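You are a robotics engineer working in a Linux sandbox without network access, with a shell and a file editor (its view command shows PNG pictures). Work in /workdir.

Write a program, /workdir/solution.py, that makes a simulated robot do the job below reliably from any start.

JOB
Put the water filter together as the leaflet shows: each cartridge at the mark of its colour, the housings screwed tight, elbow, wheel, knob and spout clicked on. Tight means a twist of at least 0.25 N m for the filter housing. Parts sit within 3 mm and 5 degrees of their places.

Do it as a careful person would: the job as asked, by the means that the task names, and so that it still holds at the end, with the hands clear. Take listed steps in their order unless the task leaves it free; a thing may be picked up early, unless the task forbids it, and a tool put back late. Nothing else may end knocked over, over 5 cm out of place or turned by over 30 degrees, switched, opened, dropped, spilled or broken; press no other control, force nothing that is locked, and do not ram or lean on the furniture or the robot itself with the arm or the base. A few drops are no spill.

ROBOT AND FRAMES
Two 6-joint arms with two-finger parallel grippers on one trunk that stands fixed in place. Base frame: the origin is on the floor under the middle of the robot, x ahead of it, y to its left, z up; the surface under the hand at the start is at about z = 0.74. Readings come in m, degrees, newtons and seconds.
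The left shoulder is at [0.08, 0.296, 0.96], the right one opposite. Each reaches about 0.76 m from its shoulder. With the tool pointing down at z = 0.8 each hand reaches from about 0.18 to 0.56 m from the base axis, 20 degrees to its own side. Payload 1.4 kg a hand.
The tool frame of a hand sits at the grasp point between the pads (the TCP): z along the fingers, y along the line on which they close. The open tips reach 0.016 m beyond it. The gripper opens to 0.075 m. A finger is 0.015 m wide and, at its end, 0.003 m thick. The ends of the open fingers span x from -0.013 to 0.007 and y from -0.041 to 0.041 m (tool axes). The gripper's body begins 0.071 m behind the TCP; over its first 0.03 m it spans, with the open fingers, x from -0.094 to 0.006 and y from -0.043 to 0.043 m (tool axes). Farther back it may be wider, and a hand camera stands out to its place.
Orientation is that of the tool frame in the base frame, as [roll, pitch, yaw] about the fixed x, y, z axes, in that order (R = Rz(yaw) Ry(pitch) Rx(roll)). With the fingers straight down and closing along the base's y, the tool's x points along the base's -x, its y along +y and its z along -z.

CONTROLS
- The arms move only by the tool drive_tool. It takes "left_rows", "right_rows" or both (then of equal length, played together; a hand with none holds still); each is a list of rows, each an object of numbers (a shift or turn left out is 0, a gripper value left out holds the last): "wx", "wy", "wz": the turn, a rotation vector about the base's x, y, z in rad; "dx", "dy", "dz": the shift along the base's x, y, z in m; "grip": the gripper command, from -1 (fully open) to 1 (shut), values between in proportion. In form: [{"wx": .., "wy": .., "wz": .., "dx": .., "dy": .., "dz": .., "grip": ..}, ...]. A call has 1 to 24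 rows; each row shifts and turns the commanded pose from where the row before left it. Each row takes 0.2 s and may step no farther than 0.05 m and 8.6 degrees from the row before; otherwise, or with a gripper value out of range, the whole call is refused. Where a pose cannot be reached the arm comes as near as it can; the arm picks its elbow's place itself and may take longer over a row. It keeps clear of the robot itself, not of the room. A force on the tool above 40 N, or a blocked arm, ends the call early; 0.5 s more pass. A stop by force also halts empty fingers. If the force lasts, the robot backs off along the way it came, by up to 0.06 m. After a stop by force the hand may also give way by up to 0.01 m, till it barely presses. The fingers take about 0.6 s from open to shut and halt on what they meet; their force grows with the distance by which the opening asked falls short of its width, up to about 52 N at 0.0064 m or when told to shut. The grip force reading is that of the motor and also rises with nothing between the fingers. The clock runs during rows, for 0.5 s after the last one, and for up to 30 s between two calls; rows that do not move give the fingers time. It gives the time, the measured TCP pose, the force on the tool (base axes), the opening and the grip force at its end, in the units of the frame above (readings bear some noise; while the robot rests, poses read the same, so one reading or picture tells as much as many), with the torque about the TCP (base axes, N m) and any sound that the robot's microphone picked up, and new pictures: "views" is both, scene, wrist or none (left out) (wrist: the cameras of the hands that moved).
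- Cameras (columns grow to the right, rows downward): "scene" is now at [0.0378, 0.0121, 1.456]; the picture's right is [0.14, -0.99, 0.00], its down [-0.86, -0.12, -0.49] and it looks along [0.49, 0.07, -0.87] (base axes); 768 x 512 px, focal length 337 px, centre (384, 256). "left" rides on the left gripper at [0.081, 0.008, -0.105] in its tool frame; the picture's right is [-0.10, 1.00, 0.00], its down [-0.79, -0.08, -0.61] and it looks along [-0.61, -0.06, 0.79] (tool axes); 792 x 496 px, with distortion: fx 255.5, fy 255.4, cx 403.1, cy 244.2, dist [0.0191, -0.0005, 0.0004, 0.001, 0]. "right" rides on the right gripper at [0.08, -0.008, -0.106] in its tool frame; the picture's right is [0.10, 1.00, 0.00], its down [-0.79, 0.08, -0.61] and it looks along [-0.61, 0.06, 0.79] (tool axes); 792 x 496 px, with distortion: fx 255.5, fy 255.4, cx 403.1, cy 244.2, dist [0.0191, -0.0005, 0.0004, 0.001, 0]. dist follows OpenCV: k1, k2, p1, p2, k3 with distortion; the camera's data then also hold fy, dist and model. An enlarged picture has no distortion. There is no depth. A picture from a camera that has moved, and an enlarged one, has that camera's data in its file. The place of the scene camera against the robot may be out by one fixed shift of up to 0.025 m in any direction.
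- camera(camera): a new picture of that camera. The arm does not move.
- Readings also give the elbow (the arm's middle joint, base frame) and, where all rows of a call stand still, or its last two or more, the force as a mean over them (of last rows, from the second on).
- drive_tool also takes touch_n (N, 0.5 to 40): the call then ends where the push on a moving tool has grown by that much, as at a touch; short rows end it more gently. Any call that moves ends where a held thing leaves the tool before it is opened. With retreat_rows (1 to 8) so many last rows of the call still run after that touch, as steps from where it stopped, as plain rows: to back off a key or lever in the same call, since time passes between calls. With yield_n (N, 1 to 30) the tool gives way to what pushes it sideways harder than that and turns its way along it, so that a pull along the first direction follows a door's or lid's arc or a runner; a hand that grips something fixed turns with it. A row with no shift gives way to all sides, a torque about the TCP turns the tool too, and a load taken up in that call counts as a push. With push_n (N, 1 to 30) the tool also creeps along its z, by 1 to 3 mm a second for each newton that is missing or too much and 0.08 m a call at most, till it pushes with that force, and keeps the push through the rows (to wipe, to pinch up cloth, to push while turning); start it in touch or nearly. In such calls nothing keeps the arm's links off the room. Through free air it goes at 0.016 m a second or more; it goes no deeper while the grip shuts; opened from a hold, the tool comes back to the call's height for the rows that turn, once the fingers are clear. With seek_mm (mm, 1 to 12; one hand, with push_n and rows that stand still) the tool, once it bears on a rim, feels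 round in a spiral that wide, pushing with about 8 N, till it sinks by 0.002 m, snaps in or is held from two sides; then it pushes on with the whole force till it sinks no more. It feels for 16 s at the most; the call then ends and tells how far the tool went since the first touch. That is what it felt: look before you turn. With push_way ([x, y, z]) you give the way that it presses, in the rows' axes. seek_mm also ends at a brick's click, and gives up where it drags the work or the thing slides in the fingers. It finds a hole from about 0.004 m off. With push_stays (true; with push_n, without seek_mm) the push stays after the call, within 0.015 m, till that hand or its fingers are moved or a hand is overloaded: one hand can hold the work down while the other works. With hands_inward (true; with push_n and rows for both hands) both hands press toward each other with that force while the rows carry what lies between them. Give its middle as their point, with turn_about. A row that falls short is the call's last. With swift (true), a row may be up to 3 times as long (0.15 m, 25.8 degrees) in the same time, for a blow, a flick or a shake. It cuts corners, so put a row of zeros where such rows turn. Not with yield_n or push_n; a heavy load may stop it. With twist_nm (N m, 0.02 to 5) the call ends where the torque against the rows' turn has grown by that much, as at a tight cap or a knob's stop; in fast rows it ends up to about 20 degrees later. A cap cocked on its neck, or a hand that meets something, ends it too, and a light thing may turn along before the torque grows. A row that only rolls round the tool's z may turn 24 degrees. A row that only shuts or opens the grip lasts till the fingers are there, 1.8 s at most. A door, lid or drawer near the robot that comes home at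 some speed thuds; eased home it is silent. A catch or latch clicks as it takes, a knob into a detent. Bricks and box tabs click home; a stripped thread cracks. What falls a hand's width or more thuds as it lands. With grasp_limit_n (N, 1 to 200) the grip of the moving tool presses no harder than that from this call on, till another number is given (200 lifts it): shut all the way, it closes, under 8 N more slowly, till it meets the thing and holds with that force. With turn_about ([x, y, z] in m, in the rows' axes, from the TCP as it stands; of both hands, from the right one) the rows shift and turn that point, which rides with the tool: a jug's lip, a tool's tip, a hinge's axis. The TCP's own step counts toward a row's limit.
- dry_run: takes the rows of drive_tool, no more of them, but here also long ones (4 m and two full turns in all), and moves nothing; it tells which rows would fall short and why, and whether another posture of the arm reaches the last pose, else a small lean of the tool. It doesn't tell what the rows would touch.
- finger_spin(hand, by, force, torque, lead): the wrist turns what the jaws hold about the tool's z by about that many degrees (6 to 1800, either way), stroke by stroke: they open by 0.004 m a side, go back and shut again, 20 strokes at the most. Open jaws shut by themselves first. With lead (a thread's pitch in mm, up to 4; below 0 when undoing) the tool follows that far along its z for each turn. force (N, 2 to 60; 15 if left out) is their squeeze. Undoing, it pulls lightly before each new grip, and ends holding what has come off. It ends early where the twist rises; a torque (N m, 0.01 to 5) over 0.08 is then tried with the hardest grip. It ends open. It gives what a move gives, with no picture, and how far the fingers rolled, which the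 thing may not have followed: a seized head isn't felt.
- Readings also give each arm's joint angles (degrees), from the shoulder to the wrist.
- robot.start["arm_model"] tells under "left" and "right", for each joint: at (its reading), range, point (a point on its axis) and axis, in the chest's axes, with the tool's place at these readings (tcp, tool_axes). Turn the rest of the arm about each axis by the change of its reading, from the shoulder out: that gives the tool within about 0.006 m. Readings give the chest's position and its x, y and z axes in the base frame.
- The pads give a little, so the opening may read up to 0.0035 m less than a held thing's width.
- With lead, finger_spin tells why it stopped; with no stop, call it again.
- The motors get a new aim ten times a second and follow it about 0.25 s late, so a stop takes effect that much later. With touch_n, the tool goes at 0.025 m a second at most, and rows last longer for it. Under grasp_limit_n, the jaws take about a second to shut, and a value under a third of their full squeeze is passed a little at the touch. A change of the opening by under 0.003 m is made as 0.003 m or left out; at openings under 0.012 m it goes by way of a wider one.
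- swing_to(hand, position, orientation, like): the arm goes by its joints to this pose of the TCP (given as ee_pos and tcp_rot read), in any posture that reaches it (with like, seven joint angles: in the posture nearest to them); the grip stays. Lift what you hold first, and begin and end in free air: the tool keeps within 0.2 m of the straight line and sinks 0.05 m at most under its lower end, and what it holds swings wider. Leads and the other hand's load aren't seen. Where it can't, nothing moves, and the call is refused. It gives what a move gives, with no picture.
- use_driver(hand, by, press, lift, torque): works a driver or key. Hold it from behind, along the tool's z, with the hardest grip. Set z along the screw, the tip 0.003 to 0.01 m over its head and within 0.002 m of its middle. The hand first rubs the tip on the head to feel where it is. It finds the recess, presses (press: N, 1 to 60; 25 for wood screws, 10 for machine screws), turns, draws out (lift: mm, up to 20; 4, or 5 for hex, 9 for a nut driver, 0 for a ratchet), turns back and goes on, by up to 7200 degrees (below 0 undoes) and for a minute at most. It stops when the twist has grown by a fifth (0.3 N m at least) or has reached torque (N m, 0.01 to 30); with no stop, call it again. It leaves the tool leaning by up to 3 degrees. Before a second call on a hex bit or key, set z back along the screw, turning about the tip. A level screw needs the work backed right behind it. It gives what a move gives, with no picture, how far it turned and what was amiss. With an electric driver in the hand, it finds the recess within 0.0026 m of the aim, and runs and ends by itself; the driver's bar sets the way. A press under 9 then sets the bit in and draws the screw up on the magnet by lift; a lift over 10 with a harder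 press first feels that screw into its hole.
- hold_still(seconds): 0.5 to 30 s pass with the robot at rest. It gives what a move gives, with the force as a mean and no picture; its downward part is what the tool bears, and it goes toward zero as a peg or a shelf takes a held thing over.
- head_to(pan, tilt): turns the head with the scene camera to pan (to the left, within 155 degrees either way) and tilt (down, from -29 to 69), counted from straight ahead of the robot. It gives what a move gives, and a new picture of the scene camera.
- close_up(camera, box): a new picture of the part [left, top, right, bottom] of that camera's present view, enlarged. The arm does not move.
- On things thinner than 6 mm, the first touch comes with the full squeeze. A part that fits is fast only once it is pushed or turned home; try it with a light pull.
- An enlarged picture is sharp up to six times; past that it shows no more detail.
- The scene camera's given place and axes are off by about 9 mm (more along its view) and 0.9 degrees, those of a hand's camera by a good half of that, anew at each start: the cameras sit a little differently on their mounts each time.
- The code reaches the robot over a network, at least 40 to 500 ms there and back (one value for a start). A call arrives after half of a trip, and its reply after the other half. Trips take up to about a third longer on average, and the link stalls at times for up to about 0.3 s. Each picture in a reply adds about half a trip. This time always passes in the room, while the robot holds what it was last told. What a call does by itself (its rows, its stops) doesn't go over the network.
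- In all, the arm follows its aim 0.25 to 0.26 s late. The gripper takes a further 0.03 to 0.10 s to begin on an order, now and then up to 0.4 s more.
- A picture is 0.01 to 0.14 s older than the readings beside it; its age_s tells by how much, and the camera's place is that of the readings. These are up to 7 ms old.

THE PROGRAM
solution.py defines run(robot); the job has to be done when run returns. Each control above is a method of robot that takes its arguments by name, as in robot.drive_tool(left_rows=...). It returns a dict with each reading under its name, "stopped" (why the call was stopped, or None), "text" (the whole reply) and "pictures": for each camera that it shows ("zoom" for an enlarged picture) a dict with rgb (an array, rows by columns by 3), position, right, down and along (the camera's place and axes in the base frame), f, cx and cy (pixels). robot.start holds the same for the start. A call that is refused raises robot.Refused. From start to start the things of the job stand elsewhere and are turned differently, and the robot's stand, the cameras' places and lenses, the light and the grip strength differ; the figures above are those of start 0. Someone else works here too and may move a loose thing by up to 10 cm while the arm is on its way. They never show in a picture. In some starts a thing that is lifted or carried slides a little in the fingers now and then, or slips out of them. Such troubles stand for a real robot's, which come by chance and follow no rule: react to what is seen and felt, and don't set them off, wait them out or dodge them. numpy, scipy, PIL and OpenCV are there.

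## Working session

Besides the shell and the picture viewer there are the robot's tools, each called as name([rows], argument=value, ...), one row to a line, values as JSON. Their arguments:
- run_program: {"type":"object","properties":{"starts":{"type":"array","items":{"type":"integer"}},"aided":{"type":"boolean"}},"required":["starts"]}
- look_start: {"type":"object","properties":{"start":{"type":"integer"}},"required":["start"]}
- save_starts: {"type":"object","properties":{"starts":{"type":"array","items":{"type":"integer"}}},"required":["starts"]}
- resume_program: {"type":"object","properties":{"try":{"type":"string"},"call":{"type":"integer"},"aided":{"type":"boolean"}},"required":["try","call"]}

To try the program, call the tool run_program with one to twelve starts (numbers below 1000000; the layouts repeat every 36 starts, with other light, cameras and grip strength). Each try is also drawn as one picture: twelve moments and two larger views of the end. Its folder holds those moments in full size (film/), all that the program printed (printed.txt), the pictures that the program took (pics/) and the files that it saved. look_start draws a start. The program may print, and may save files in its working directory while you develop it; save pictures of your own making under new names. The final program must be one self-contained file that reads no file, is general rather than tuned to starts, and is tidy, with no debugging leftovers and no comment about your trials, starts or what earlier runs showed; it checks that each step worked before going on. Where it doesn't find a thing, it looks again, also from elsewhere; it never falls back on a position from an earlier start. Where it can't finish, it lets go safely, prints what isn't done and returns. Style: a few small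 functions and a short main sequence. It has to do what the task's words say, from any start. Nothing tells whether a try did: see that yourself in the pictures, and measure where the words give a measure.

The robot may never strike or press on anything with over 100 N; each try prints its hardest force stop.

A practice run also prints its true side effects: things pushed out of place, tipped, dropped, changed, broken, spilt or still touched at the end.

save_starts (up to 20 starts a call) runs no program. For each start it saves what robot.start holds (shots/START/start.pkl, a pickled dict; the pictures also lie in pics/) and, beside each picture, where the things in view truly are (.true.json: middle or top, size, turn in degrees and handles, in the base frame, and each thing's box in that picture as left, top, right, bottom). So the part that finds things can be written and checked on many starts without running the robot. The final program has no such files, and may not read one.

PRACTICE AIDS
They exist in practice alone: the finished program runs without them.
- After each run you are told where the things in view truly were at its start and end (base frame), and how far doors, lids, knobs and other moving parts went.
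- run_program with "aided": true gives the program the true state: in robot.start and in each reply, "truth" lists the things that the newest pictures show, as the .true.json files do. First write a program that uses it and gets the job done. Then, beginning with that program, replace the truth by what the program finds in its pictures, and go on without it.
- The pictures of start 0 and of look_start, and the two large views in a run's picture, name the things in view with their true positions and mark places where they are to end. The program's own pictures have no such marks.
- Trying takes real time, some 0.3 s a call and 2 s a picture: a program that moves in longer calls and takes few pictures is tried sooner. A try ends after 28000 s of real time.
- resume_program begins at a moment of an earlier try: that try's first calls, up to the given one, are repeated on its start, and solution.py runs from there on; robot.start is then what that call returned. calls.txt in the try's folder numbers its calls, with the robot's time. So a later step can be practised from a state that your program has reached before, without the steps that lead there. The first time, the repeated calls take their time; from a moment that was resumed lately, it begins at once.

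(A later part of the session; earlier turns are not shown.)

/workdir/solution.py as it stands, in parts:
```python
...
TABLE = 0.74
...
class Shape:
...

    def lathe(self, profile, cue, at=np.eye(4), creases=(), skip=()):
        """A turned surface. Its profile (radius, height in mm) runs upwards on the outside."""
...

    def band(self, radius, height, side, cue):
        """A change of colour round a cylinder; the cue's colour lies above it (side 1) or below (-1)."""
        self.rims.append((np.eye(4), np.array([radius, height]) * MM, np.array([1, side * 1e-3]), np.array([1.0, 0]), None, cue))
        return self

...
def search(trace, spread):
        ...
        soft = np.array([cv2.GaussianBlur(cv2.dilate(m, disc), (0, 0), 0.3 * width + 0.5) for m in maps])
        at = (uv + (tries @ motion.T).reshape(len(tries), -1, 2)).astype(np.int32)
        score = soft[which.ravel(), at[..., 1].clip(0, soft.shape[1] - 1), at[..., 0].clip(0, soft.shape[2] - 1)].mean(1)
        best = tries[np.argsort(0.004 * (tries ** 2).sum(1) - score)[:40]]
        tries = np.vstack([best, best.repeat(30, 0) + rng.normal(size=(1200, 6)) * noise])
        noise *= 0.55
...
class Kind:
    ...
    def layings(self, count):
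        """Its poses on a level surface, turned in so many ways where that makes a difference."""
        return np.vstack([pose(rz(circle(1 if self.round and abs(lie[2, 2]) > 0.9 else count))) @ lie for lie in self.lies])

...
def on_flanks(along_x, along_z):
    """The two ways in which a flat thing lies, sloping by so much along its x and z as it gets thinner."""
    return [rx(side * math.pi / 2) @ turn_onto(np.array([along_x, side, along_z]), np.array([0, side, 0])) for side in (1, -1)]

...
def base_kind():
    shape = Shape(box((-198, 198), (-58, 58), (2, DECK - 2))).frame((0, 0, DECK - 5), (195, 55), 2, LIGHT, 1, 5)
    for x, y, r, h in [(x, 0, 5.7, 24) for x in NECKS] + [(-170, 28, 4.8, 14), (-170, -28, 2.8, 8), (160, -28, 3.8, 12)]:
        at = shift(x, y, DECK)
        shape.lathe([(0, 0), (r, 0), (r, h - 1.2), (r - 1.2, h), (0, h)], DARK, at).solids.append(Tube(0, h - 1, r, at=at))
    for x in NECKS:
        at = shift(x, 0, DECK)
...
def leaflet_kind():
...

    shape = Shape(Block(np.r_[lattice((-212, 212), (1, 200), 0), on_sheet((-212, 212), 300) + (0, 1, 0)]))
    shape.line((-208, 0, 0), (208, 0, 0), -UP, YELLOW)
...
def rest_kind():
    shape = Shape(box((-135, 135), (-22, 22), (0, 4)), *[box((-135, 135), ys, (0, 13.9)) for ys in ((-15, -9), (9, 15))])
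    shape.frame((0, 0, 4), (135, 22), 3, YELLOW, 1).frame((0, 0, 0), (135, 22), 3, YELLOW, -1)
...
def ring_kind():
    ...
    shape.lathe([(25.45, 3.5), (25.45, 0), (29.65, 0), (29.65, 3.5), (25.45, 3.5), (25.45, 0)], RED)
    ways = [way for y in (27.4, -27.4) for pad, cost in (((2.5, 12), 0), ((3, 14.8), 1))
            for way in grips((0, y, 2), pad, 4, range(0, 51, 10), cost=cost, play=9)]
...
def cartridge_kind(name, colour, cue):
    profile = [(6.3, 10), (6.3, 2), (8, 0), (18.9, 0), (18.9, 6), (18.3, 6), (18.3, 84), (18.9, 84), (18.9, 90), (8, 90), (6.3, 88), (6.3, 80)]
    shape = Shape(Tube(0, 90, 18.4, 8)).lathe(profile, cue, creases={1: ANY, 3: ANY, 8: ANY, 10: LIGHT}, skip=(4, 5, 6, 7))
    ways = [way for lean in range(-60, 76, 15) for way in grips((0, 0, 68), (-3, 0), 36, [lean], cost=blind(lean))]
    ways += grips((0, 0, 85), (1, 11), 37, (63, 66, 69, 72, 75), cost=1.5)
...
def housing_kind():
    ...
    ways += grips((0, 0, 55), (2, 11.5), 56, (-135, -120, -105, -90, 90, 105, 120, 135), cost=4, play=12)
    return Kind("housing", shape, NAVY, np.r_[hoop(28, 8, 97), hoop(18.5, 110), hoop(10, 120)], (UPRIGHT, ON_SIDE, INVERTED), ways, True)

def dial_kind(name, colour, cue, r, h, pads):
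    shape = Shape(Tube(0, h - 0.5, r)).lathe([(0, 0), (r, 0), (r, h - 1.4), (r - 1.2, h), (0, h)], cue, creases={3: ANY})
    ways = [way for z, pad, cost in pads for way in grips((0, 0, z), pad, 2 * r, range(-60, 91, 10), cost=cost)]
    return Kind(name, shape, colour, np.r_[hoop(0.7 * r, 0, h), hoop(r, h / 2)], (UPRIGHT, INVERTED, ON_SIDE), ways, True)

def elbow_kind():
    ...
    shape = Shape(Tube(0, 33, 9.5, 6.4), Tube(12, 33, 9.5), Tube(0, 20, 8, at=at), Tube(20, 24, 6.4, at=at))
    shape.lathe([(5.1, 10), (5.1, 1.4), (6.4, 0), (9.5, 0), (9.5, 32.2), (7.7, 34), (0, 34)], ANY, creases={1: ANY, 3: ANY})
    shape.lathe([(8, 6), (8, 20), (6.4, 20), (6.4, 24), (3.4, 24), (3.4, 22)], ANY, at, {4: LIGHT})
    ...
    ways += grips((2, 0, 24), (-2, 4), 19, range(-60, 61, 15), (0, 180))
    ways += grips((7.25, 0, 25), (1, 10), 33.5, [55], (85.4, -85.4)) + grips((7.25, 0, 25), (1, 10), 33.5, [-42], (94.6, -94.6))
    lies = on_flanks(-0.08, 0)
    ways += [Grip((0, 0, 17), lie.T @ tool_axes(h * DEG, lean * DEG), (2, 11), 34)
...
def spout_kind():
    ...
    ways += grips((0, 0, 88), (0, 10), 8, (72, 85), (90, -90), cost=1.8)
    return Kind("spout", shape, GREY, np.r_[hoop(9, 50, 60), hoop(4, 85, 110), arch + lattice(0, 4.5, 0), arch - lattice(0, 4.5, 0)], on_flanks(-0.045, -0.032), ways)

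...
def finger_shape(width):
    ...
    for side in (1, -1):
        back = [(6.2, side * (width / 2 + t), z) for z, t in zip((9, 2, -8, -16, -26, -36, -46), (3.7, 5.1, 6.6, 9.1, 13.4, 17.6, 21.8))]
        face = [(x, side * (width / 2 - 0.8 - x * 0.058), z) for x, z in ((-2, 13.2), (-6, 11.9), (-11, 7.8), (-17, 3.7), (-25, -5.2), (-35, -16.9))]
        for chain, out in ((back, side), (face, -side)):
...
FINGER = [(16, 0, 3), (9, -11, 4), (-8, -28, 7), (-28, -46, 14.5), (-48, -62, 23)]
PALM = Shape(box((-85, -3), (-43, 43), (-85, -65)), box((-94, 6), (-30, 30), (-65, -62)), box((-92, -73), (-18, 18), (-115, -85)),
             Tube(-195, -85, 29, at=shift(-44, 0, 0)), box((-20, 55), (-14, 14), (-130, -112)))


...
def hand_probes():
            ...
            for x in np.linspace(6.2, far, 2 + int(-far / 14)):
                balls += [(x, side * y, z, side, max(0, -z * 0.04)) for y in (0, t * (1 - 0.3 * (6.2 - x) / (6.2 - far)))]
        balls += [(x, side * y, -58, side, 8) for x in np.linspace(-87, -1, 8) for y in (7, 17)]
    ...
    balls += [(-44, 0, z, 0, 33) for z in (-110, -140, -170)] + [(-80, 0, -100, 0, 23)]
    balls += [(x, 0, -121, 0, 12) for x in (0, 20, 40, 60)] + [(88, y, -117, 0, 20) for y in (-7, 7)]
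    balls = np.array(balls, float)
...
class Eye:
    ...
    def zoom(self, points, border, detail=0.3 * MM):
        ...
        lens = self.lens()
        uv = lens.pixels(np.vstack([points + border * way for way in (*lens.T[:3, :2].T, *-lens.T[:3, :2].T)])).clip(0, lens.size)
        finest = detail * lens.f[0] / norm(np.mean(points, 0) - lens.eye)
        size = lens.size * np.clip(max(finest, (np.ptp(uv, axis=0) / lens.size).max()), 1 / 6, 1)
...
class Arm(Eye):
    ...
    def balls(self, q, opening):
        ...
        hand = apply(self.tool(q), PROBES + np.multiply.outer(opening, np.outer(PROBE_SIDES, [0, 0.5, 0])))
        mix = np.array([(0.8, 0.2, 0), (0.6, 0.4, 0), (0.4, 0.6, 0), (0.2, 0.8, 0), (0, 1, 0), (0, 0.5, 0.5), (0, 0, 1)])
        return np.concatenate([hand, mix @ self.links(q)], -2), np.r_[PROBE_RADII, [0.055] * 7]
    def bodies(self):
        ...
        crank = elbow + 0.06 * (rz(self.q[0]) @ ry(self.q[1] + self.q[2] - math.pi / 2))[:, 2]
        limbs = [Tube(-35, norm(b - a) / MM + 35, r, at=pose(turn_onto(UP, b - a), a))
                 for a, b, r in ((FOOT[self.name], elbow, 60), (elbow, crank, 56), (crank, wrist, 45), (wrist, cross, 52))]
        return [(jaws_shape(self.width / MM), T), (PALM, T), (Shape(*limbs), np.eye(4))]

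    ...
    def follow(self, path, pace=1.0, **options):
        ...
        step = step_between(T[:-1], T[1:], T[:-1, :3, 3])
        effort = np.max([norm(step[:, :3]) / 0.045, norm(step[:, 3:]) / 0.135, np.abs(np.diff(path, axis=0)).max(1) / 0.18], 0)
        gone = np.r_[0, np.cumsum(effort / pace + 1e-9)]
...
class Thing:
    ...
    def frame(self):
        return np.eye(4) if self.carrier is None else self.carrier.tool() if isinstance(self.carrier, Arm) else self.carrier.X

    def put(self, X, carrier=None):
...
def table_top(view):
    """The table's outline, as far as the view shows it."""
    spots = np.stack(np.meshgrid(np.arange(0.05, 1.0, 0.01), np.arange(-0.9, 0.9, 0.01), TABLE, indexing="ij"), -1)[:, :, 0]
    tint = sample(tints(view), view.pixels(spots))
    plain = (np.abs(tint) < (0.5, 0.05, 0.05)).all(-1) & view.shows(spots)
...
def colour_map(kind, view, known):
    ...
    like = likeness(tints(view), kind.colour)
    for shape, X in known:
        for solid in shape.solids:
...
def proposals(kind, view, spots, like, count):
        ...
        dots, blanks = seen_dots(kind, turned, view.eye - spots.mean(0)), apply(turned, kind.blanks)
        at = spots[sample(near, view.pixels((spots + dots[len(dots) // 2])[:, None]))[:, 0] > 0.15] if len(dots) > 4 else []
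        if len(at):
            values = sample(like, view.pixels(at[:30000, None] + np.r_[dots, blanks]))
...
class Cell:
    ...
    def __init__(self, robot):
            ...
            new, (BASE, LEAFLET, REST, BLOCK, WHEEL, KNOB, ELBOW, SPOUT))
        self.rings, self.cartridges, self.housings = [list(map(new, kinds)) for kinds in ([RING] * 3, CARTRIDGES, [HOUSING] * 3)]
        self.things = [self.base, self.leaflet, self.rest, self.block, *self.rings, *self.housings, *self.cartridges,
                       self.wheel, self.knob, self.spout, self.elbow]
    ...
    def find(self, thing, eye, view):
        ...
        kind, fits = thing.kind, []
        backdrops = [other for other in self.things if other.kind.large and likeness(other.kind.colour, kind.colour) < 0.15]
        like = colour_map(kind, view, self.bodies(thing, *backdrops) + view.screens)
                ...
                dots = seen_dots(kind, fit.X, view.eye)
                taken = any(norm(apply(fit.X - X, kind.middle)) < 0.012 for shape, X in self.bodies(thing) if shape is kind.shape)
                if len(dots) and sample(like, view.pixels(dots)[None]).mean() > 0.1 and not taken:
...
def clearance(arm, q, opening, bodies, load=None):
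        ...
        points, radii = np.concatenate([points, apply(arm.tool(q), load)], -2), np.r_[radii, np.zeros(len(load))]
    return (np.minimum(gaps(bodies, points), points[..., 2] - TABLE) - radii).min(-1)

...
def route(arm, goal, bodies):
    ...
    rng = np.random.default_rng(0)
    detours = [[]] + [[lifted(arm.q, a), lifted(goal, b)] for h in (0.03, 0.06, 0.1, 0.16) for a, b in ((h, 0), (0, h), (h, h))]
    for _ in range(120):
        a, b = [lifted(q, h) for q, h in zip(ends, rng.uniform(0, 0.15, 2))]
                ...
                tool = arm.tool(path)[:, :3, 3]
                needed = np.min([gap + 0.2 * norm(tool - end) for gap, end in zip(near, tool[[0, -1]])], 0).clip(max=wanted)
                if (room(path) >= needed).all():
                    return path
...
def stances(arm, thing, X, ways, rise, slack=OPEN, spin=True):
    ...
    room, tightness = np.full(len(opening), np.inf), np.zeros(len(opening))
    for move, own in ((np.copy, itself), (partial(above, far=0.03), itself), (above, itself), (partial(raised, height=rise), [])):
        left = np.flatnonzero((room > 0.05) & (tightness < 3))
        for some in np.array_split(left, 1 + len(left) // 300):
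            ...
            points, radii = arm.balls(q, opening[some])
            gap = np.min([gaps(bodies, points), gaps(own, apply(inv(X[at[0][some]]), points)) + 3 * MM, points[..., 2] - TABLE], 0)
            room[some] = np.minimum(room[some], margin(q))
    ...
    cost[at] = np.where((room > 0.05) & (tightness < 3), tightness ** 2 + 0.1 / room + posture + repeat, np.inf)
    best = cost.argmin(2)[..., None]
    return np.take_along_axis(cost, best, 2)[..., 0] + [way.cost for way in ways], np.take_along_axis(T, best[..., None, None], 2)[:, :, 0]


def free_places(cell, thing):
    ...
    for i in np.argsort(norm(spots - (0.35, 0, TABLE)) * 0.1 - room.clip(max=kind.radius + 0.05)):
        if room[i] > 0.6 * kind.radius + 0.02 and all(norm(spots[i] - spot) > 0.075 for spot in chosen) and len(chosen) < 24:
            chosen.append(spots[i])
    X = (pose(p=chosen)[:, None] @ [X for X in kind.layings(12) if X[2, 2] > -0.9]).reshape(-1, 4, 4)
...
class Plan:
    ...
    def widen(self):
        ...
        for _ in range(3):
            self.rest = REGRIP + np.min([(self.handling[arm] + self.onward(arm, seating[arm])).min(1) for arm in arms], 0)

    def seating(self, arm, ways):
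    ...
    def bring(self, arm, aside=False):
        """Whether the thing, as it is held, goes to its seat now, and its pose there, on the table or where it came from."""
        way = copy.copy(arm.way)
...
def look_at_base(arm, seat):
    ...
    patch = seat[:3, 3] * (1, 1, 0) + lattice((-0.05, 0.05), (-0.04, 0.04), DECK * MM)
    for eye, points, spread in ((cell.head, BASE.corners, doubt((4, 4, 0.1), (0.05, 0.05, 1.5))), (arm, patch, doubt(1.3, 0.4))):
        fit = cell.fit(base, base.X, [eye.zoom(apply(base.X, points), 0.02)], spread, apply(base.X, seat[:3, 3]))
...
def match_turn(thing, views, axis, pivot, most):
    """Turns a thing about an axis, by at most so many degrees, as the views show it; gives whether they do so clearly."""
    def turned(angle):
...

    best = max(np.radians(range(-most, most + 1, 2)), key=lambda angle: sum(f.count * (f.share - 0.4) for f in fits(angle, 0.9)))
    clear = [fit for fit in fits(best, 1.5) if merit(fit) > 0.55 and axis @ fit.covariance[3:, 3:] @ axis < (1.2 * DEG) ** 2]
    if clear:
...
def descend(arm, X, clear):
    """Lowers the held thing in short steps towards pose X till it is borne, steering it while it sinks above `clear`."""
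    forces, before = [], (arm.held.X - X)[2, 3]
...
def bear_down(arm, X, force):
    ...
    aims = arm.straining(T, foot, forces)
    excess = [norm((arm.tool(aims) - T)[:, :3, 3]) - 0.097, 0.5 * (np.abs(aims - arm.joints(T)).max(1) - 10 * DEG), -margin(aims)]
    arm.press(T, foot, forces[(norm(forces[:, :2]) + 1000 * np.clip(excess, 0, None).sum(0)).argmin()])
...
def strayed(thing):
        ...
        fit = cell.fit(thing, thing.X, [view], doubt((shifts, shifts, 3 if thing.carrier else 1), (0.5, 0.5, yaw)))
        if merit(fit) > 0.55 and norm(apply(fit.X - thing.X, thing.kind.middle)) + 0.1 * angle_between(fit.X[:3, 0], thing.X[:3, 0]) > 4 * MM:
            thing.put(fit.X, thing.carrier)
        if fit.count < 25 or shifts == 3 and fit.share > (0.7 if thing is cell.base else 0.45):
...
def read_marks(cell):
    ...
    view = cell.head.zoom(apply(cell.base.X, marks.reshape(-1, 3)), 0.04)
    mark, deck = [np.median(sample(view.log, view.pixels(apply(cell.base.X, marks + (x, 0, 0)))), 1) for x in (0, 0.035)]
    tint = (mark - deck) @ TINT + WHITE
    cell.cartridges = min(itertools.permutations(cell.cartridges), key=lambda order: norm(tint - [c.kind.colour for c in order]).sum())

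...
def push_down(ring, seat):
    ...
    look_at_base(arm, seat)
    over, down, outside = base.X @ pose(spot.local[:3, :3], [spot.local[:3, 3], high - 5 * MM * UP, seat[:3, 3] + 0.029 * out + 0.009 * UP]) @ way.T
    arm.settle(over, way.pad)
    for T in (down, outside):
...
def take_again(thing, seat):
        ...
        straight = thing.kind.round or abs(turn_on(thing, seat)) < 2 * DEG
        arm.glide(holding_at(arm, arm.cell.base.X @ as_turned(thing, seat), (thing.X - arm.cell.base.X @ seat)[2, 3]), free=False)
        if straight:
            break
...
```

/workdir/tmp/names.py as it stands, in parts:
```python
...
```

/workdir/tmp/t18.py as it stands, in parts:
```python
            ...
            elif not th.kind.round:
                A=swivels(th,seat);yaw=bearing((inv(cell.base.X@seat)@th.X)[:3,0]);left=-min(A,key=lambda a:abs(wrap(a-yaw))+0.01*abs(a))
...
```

```bash
cd /workdir && cp solution.py tmp/before_wrap.py && cat > tmp/e2.py <<'EOF'
import glob
files={f:open(f).read() for f in glob.glob('src/*.py')}
def brk(key, at):
    """break the line containing key before `at`, aligned with the open bracket"""
    hits=[(f,l) for f,s in files.items() for l in s.split('\n') if key in l and not l.strip().startswith(('say(','state('))]
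    assert len(hits)==1,(key,hits)
    f,l=hits[0]; i=l.index(at); stack=[]
    for k,c in enumerate(l[:i]):
        if c in '([{': stack.append(k)
        if c in ')]}' and stack: stack.pop()
    ind=stack[-1]+1 if stack else len(l)-len(l.lstrip())
    files[f]=files[f].replace(l,l[:i].rstrip()+'\n'+' '*ind+l[i:])
def rep(a,b):
    hits=[f for f,s in files.items() if a in s]; assert len(hits)==1 and files[hits[0]].count(a)==1,(a,hits)
    files[hits[0]]=files[hits[0]].replace(a,b)
rep('''        self.rims.append((np.eye(4), np.array([radius, height]) * MM, np.array([1, side * 1e-3]), np.array([1.0, 0]), None, cue))
''','''        normals = np.array([[1, side * 1e-3], [1, 0]])
        self.rims.append((np.eye(4), np.array([radius, height]) * MM, *normals, None, cue))
''')
rep('''        at = (uv + (tries @ motion.T).reshape(len(tries), -1, 2)).astype(np.int32)
        score = soft[which.ravel(), at[..., 1].clip(0, soft.shape[1] - 1), at[..., 0].clip(0, soft.shape[2] - 1)].mean(1)
''','''        at = (uv + (tries @ motion.T).reshape(len(tries), -1, 2)).astype(np.int32)
        rows, columns = at[..., 1].clip(0, soft.shape[1] - 1), at[..., 0].clip(0, soft.shape[2] - 1)
        score = soft[which.ravel(), rows, columns].mean(1)
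''')
brk('return np.vstack([pose(rz(circle(1 if self.round','for lie in')
brk('return [rx(side * math.pi / 2) @ turn_onto','for side in')
rep('''    for x, y, r, h in [(x, 0, 5.7, 24) for x in NECKS] + [(-170, 28, 4.8, 14), (-170, -28, 2.8, 8), (160, -28, 3.8, 12)]:
        at = shift(x, y, DECK)
        shape.lathe([(0, 0), (r, 0), (r, h - 1.2), (r - 1.2, h), (0, h)], DARK, at).solids.append(Tube(0, h - 1, r, at=at))
''','''    pins = [(x, 0, 5.7, 24) for x in NECKS] + [(-170, 28, 4.8, 14), (-170, -28, 2.8, 8), (160, -28, 3.8, 12)]
    for x, y, r, h in pins:
        at = shift(x, y, DECK)
        shape.lathe([(0, 0), (r, 0), (r, h - 1.2), (r - 1.2, h), (0, h)], DARK, at)
        shape.solids.append(Tube(0, h - 1, r, at=at))
''')
brk('shape = Shape(box((-135, 135), (-22, 22)','*[box')
brk('profile = [(6.3, 10)','(18.3, 84)')
rep('''    shape = Shape(Tube(0, 90, 18.4, 8)).lathe(profile, cue,''','''    shape = Shape(Tube(0, 90, 18.4, 8))
    shape.lathe(profile, cue,''')
rep('''    return Kind("housing", shape, NAVY, np.r_[hoop(28, 8, 97), hoop(18.5, 110), hoop(10, 120)], (UPRIGHT''','''    dots = np.r_[hoop(28, 8, 97), hoop(18.5, 110), hoop(10, 120)]
    return Kind("housing", shape, NAVY, dots, (UPRIGHT''')
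rep('''    shape = Shape(Tube(0, h - 0.5, r)).lathe(''','''    shape = Shape(Tube(0, h - 0.5, r))
    shape.lathe(''')
rep('''    return Kind(name, shape, colour, np.r_[hoop(0.7 * r, 0, h), hoop(r, h / 2)], (UPRIGHT''','''    dots = np.r_[hoop(0.7 * r, 0, h), hoop(r, h / 2)]
    return Kind(name, shape, colour, dots, (UPRIGHT''')
brk('shape.lathe([(5.1, 10)','creases=')
rep('''[55], (85.4, -85.4)) + grips(''','''[55], (85.4, -85.4))
    ways += grips(''')
rep('''    return Kind("spout", shape, GREY, np.r_[hoop(9, 50, 60), hoop(4, 85, 110), arch + lattice(0, 4.5, 0), arch - lattice(0, 4.5, 0)], on_flanks''','''    dots = np.r_[hoop(9, 50, 60), hoop(4, 85, 110), arch + lattice(0, 4.5, 0), arch - lattice(0, 4.5, 0)]
    return Kind("spout", shape, GREY, dots, on_flanks''')
brk('back = [(6.2, side','for z, t in')
brk('face = [(x, side','for x, z in')
rep('''PALM = Shape(box((-85, -3), (-43, 43), (-85, -65)), box((-94, 6), (-30, 30), (-65, -62)), box((-92, -73), (-18, 18), (-115, -85)),
             Tube(-195, -85, 29, at=shift(-44, 0, 0)), box(''','''PALM = Shape(box((-85, -3), (-43, 43), (-85, -65)), box((-94, 6), (-30, 30), (-65, -62)),
             box((-92, -73), (-18, 18), (-115, -85)), Tube(-195, -85, 29, at=shift(-44, 0, 0)),
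             box(''')
brk('balls += [(x, side * y, z, side, max','for y in')
rep('''        uv = lens.pixels(np.vstack([points + border * way for way in (*lens.T[:3, :2].T, *-lens.T[:3, :2].T)])).clip(0, lens.size)
''','''        outwards = np.r_[lens.T[:3, :2].T, -lens.T[:3, :2].T]
        uv = lens.pixels(np.vstack([points + border * way for way in outwards])).clip(0, lens.size)
''')
brk('mix = np.array([(0.8','(0, 1, 0)')
rep('''        limbs = [Tube(-35, norm(b - a) / MM + 35, r, at=pose(turn_onto(UP, b - a), a))
                 for a, b, r in ((FOOT[self.name], elbow, 60), (elbow, crank, 56), (crank, wrist, 45), (wrist, cross, 52))]
''','''        spans = (FOOT[self.name], elbow, 60), (elbow, crank, 56), (crank, wrist, 45), (wrist, cross, 52)
        limbs = [Tube(-35, norm(b - a) / MM + 35, r, at=pose(turn_onto(UP, b - a), a)) for a, b, r in spans]
''')
brk('effort = np.max([norm(step','np.abs(np.diff')
rep('''        return np.eye(4) if self.carrier is None else self.carrier.tool() if isinstance(self.carrier, Arm) else self.carrier.X
''','''        if self.carrier is None:
            return np.eye(4)
        return self.carrier.tool() if isinstance(self.carrier, Arm) else self.carrier.X
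''')
rep('''    spots = np.stack(np.meshgrid(np.arange(0.05, 1.0, 0.01), np.arange(-0.9, 0.9, 0.01), TABLE, indexing="ij"), -1)[:, :, 0]
''','''    xs, ys = np.arange(0.05, 1.0, 0.01), np.arange(-0.9, 0.9, 0.01)
    spots = np.stack(np.meshgrid(xs, ys, TABLE, indexing="ij"), -1)[:, :, 0]
''')
rep('''        at = spots[sample(near, view.pixels((spots + dots[len(dots) // 2])[:, None]))[:, 0] > 0.15] if len(dots) > 4 else []
''','''        if len(dots) < 5:
            continue
        at = spots[sample(near, view.pixels((spots + dots[len(dots) // 2])[:, None]))[:, 0] > 0.15]
''')
rep('''        self.rings, self.cartridges, self.housings = [list(map(new, kinds)) for kinds in ([RING] * 3, CARTRIDGES, [HOUSING] * 3)]
''','''        self.rings, self.housings = [new(RING) for _ in NECKS], [new(HOUSING) for _ in NECKS]
        self.cartridges = [new(kind) for kind in CARTRIDGES]
''')
brk('backdrops = [other','if other.kind.large')
brk('taken = any(norm','for shape, X in')
rep('''    detours = [[]] + [[lifted(arm.q, a), lifted(goal, b)] for h in (0.03, 0.06, 0.1, 0.16) for a, b in ((h, 0), (0, h), (h, h))]
''','''    lifts = [pair for h in (0.03, 0.06, 0.1, 0.16) for pair in ((h, 0), (0, h), (h, h))]
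    detours = [[]] + [[lifted(arm.q, a), lifted(goal, b)] for a, b in lifts]
''')
rep('''tool[[0, -1]])], 0).clip(max=wanted)
                if (room(path) >= needed).all():''','''tool[[0, -1]])], 0)
                if (room(path) >= needed.clip(max=wanted)).all():''')
rep('''    for move, own in ((np.copy, itself), (partial(above, far=0.03), itself), (above, itself), (partial(raised, height=rise), [])):
''','''    moves = np.copy, partial(above, far=0.03), above, partial(raised, height=rise)
    for move, own in zip(moves, (itself, itself, itself, [])):
''')
brk('gap = np.min([gaps(bodies, points), gaps(own','points[..., 2] - TABLE')
rep('''    best = cost.argmin(2)[..., None]
    return np.take_along_axis(cost, best, 2)[..., 0] + [way.cost for way in ways], np.take_along_axis(T, best[..., None, None], 2)[:, :, 0]
''','''    best = cost.argmin(2)[..., None, None, None]
    return cost.min(2) + [way.cost for way in ways], np.take_along_axis(T, best, 2)[:, :, 0]
''')
rep('''        if room[i] > 0.6 * kind.radius + 0.02 and all(norm(spots[i] - spot) > 0.075 for spot in chosen) and len(chosen) < 24:
''','''        roomy = room[i] > 0.6 * kind.radius + 0.02
        if roomy and len(chosen) < 24 and all(norm(spots[i] - spot) > 0.075 for spot in chosen):
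''')
rep('''            self.rest = REGRIP + np.min([(self.handling[arm] + self.onward(arm, seating[arm])).min(1) for arm in arms], 0)
''','''            costs = [(self.handling[arm] + self.onward(arm, seating[arm])).min(1) for arm in arms]
            self.rest = REGRIP + np.min(costs, 0)
''')
rep('''"""Whether the thing, as it is held, goes to its seat now, and its pose there, on the table or where it came from."""''','''"""Whether the held thing goes to its seat now, and its pose there, on the table or where it came from."""''')
brk('for eye, points, spread in ((cell.head','(arm, patch')
rep('''"""Turns a thing about an axis, by at most so many degrees, as the views show it; gives whether they do so clearly."""''','''"""Turns a thing about an axis, by at most so many degrees, as the views show it; gives whether that is clear."""''')
brk('best = max(np.radians(range(-most','key=lambda')
brk('clear = [fit for fit in fits(best','if merit(fit)')
rep('''in short steps towards pose X till it is borne, steering it while it sinks above `clear`."""''','''in short steps towards pose X till it is borne; above `clear` it is steered."""''')
brk('excess = [norm((arm.tool(aims)','0.5 * (np.abs')
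rep('''        if merit(fit) > 0.55 and norm(apply(fit.X - thing.X, thing.kind.middle)) + 0.1 * angle_between(fit.X[:3, 0], thing.X[:3, 0]) > 4 * MM:
''','''        change = norm(apply(fit.X - thing.X, thing.kind.middle)) + 0.1 * angle_between(fit.X[:3, 0], thing.X[:3, 0])
        if merit(fit) > 0.55 and change > 4 * MM:
''')
brk('mark, deck = [np.median','for x in (0')
brk('cell.cartridges = min(itertools','key=lambda')
rep('''    over, down, outside = base.X @ pose(spot.local[:3, :3], [spot.local[:3, 3], high - 5 * MM * UP, seat[:3, 3] + 0.029 * out + 0.009 * UP]) @ way.T
''','''    stops = [spot.local[:3, 3], high - 5 * MM * UP, seat[:3, 3] + 0.029 * out + 0.009 * UP]
    over, down, outside = base.X @ pose(spot.local[:3, :3], stops) @ way.T
''')
rep('''        arm.glide(holding_at(arm, arm.cell.base.X @ as_turned(thing, seat), (thing.X - arm.cell.base.X @ seat)[2, 3]), free=False)
''','''        height = (thing.X - arm.cell.base.X @ seat)[2, 3]
        arm.glide(holding_at(arm, arm.cell.base.X @ as_turned(thing, seat), height), free=False)
''')
for f,s in files.items(): open(f,'w').write(s)
EOF
cp -r src src_bak11; python tmp/e2.py && python final.py && python tmp/names.py solution.py x && python tmp/unused.py; awk 'length>120 {print length": "$0}' solution.py; wc -l solution.py; cat tmp/t18.py
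```

```text
unused ['run']
unused attrs set()
2100 solution.py
exec(open('/workdir/tmp/dev.py').read())
only=os.environ.get('ONLY','')
for n in map(int,sys.argv[1:]):
    cell=truthcell(n);out=[];t0=time.time()
    flip=cell.base.X[1,0]>0;necks=[shift(x,0,DECK) for x in NECKS];o=necks[::-1] if flip else necks
    S=[(r,raised(s,.0215),4) for r,s in zip(cell.rings,necks)]+[(c,s,24) for c,s in list(zip(cell.cartridges,necks))[::1 if flip else -1]]+[(h,raised(s,.012),80) for h,s in zip(cell.housings,o)]
    S+=[(cell.elbow,shift(-170,28,DECK)@pose(rz(math.pi)),14),(cell.wheel,shift(-170,-28,DECK),8),(cell.knob,shift(160,-28,DECK),12),(cell.spout,shift(160,30,DECK)@pose(rz(-math.pi/2)),22)]
    for th,seat,rise in S:
        if th.local is None: continue
        txt=th.kind.name[:5]+':';t1=time.time()
        if not only or th.kind.name[:5] in only:
          p=Plan(th,seat,rise*MM+0.012)
          try:
            for k in range(5):
                arm,way,T=p.take();txt+=f' {arm.name[0]} '+desc(T)
                th.put(T@inv(way.T));th.carrier=arm;th.local=inv(T)@th.local;arm.held=th;arm.way=way
                final,X=p.bring(arm);txt+='>'+desc(X@inv(th.local))
                arm.held=None;th.put(X)
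                if final:break
            if th.kind is HOUSING:
                arm,way,a=stroke(th,CAP_GRIPS,-120*DEG);txt+=' S %s %s %.0f'%(arm.name[0],desc(th.X@way.T),a/DEG)
            elif not th.kind.round:
                A=swivels(th,seat);yaw=bearing((inv(cell.base.X@seat)@th.X)[:3,0]);left=-min(A,key=lambda a:abs(wrap(a-yaw))+0.01*abs(a))
                while abs(left)>0.1:
                    arm,way,a=stroke(th,SWIVEL_GRIPS,left);txt+=' S %s %s @%.0f %.0f'%(arm.name[0],desc(th.X@way.T),way.at[0]/MM,a/DEG);left-=a;th.put(th.X@pose(rz(a)))
                if th.kind is SPOUT:
                    arm,way=best_hold(th,th.kind.grips);txt+=' P %s %s @%.0f'%(arm.name[0],desc(th.X@way.T),way.at[2]/MM)
                    arm=min(cell.arms, key=lambda arm: norm(FOOT[arm.name] - th.middle));txt+=' L%d'%len(lookouts(arm,apply(th.X,SPOUT.corners),3,cell.chance))
          except Setback as e: txt+=' FAIL '+str(e)[:18]
          out.append(txt+' %.0fs'%(time.time()-t1))
        th.put(cell.base.X@seat@(shift(0,0,-8) if th.kind is HOUSING else shift(0,0,-21.5) if th.kind is RING else np.eye(4)),cell.base)
    print(n,cell.base.X[:2,3],'%.0f'%(bearing(cell.base.X[:3,0])/DEG),' | '.join(out),flush=True)
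import resource;print("peak MB",resource.getrusage(resource.RUSAGE_SELF).ru_maxrss//1024)
```

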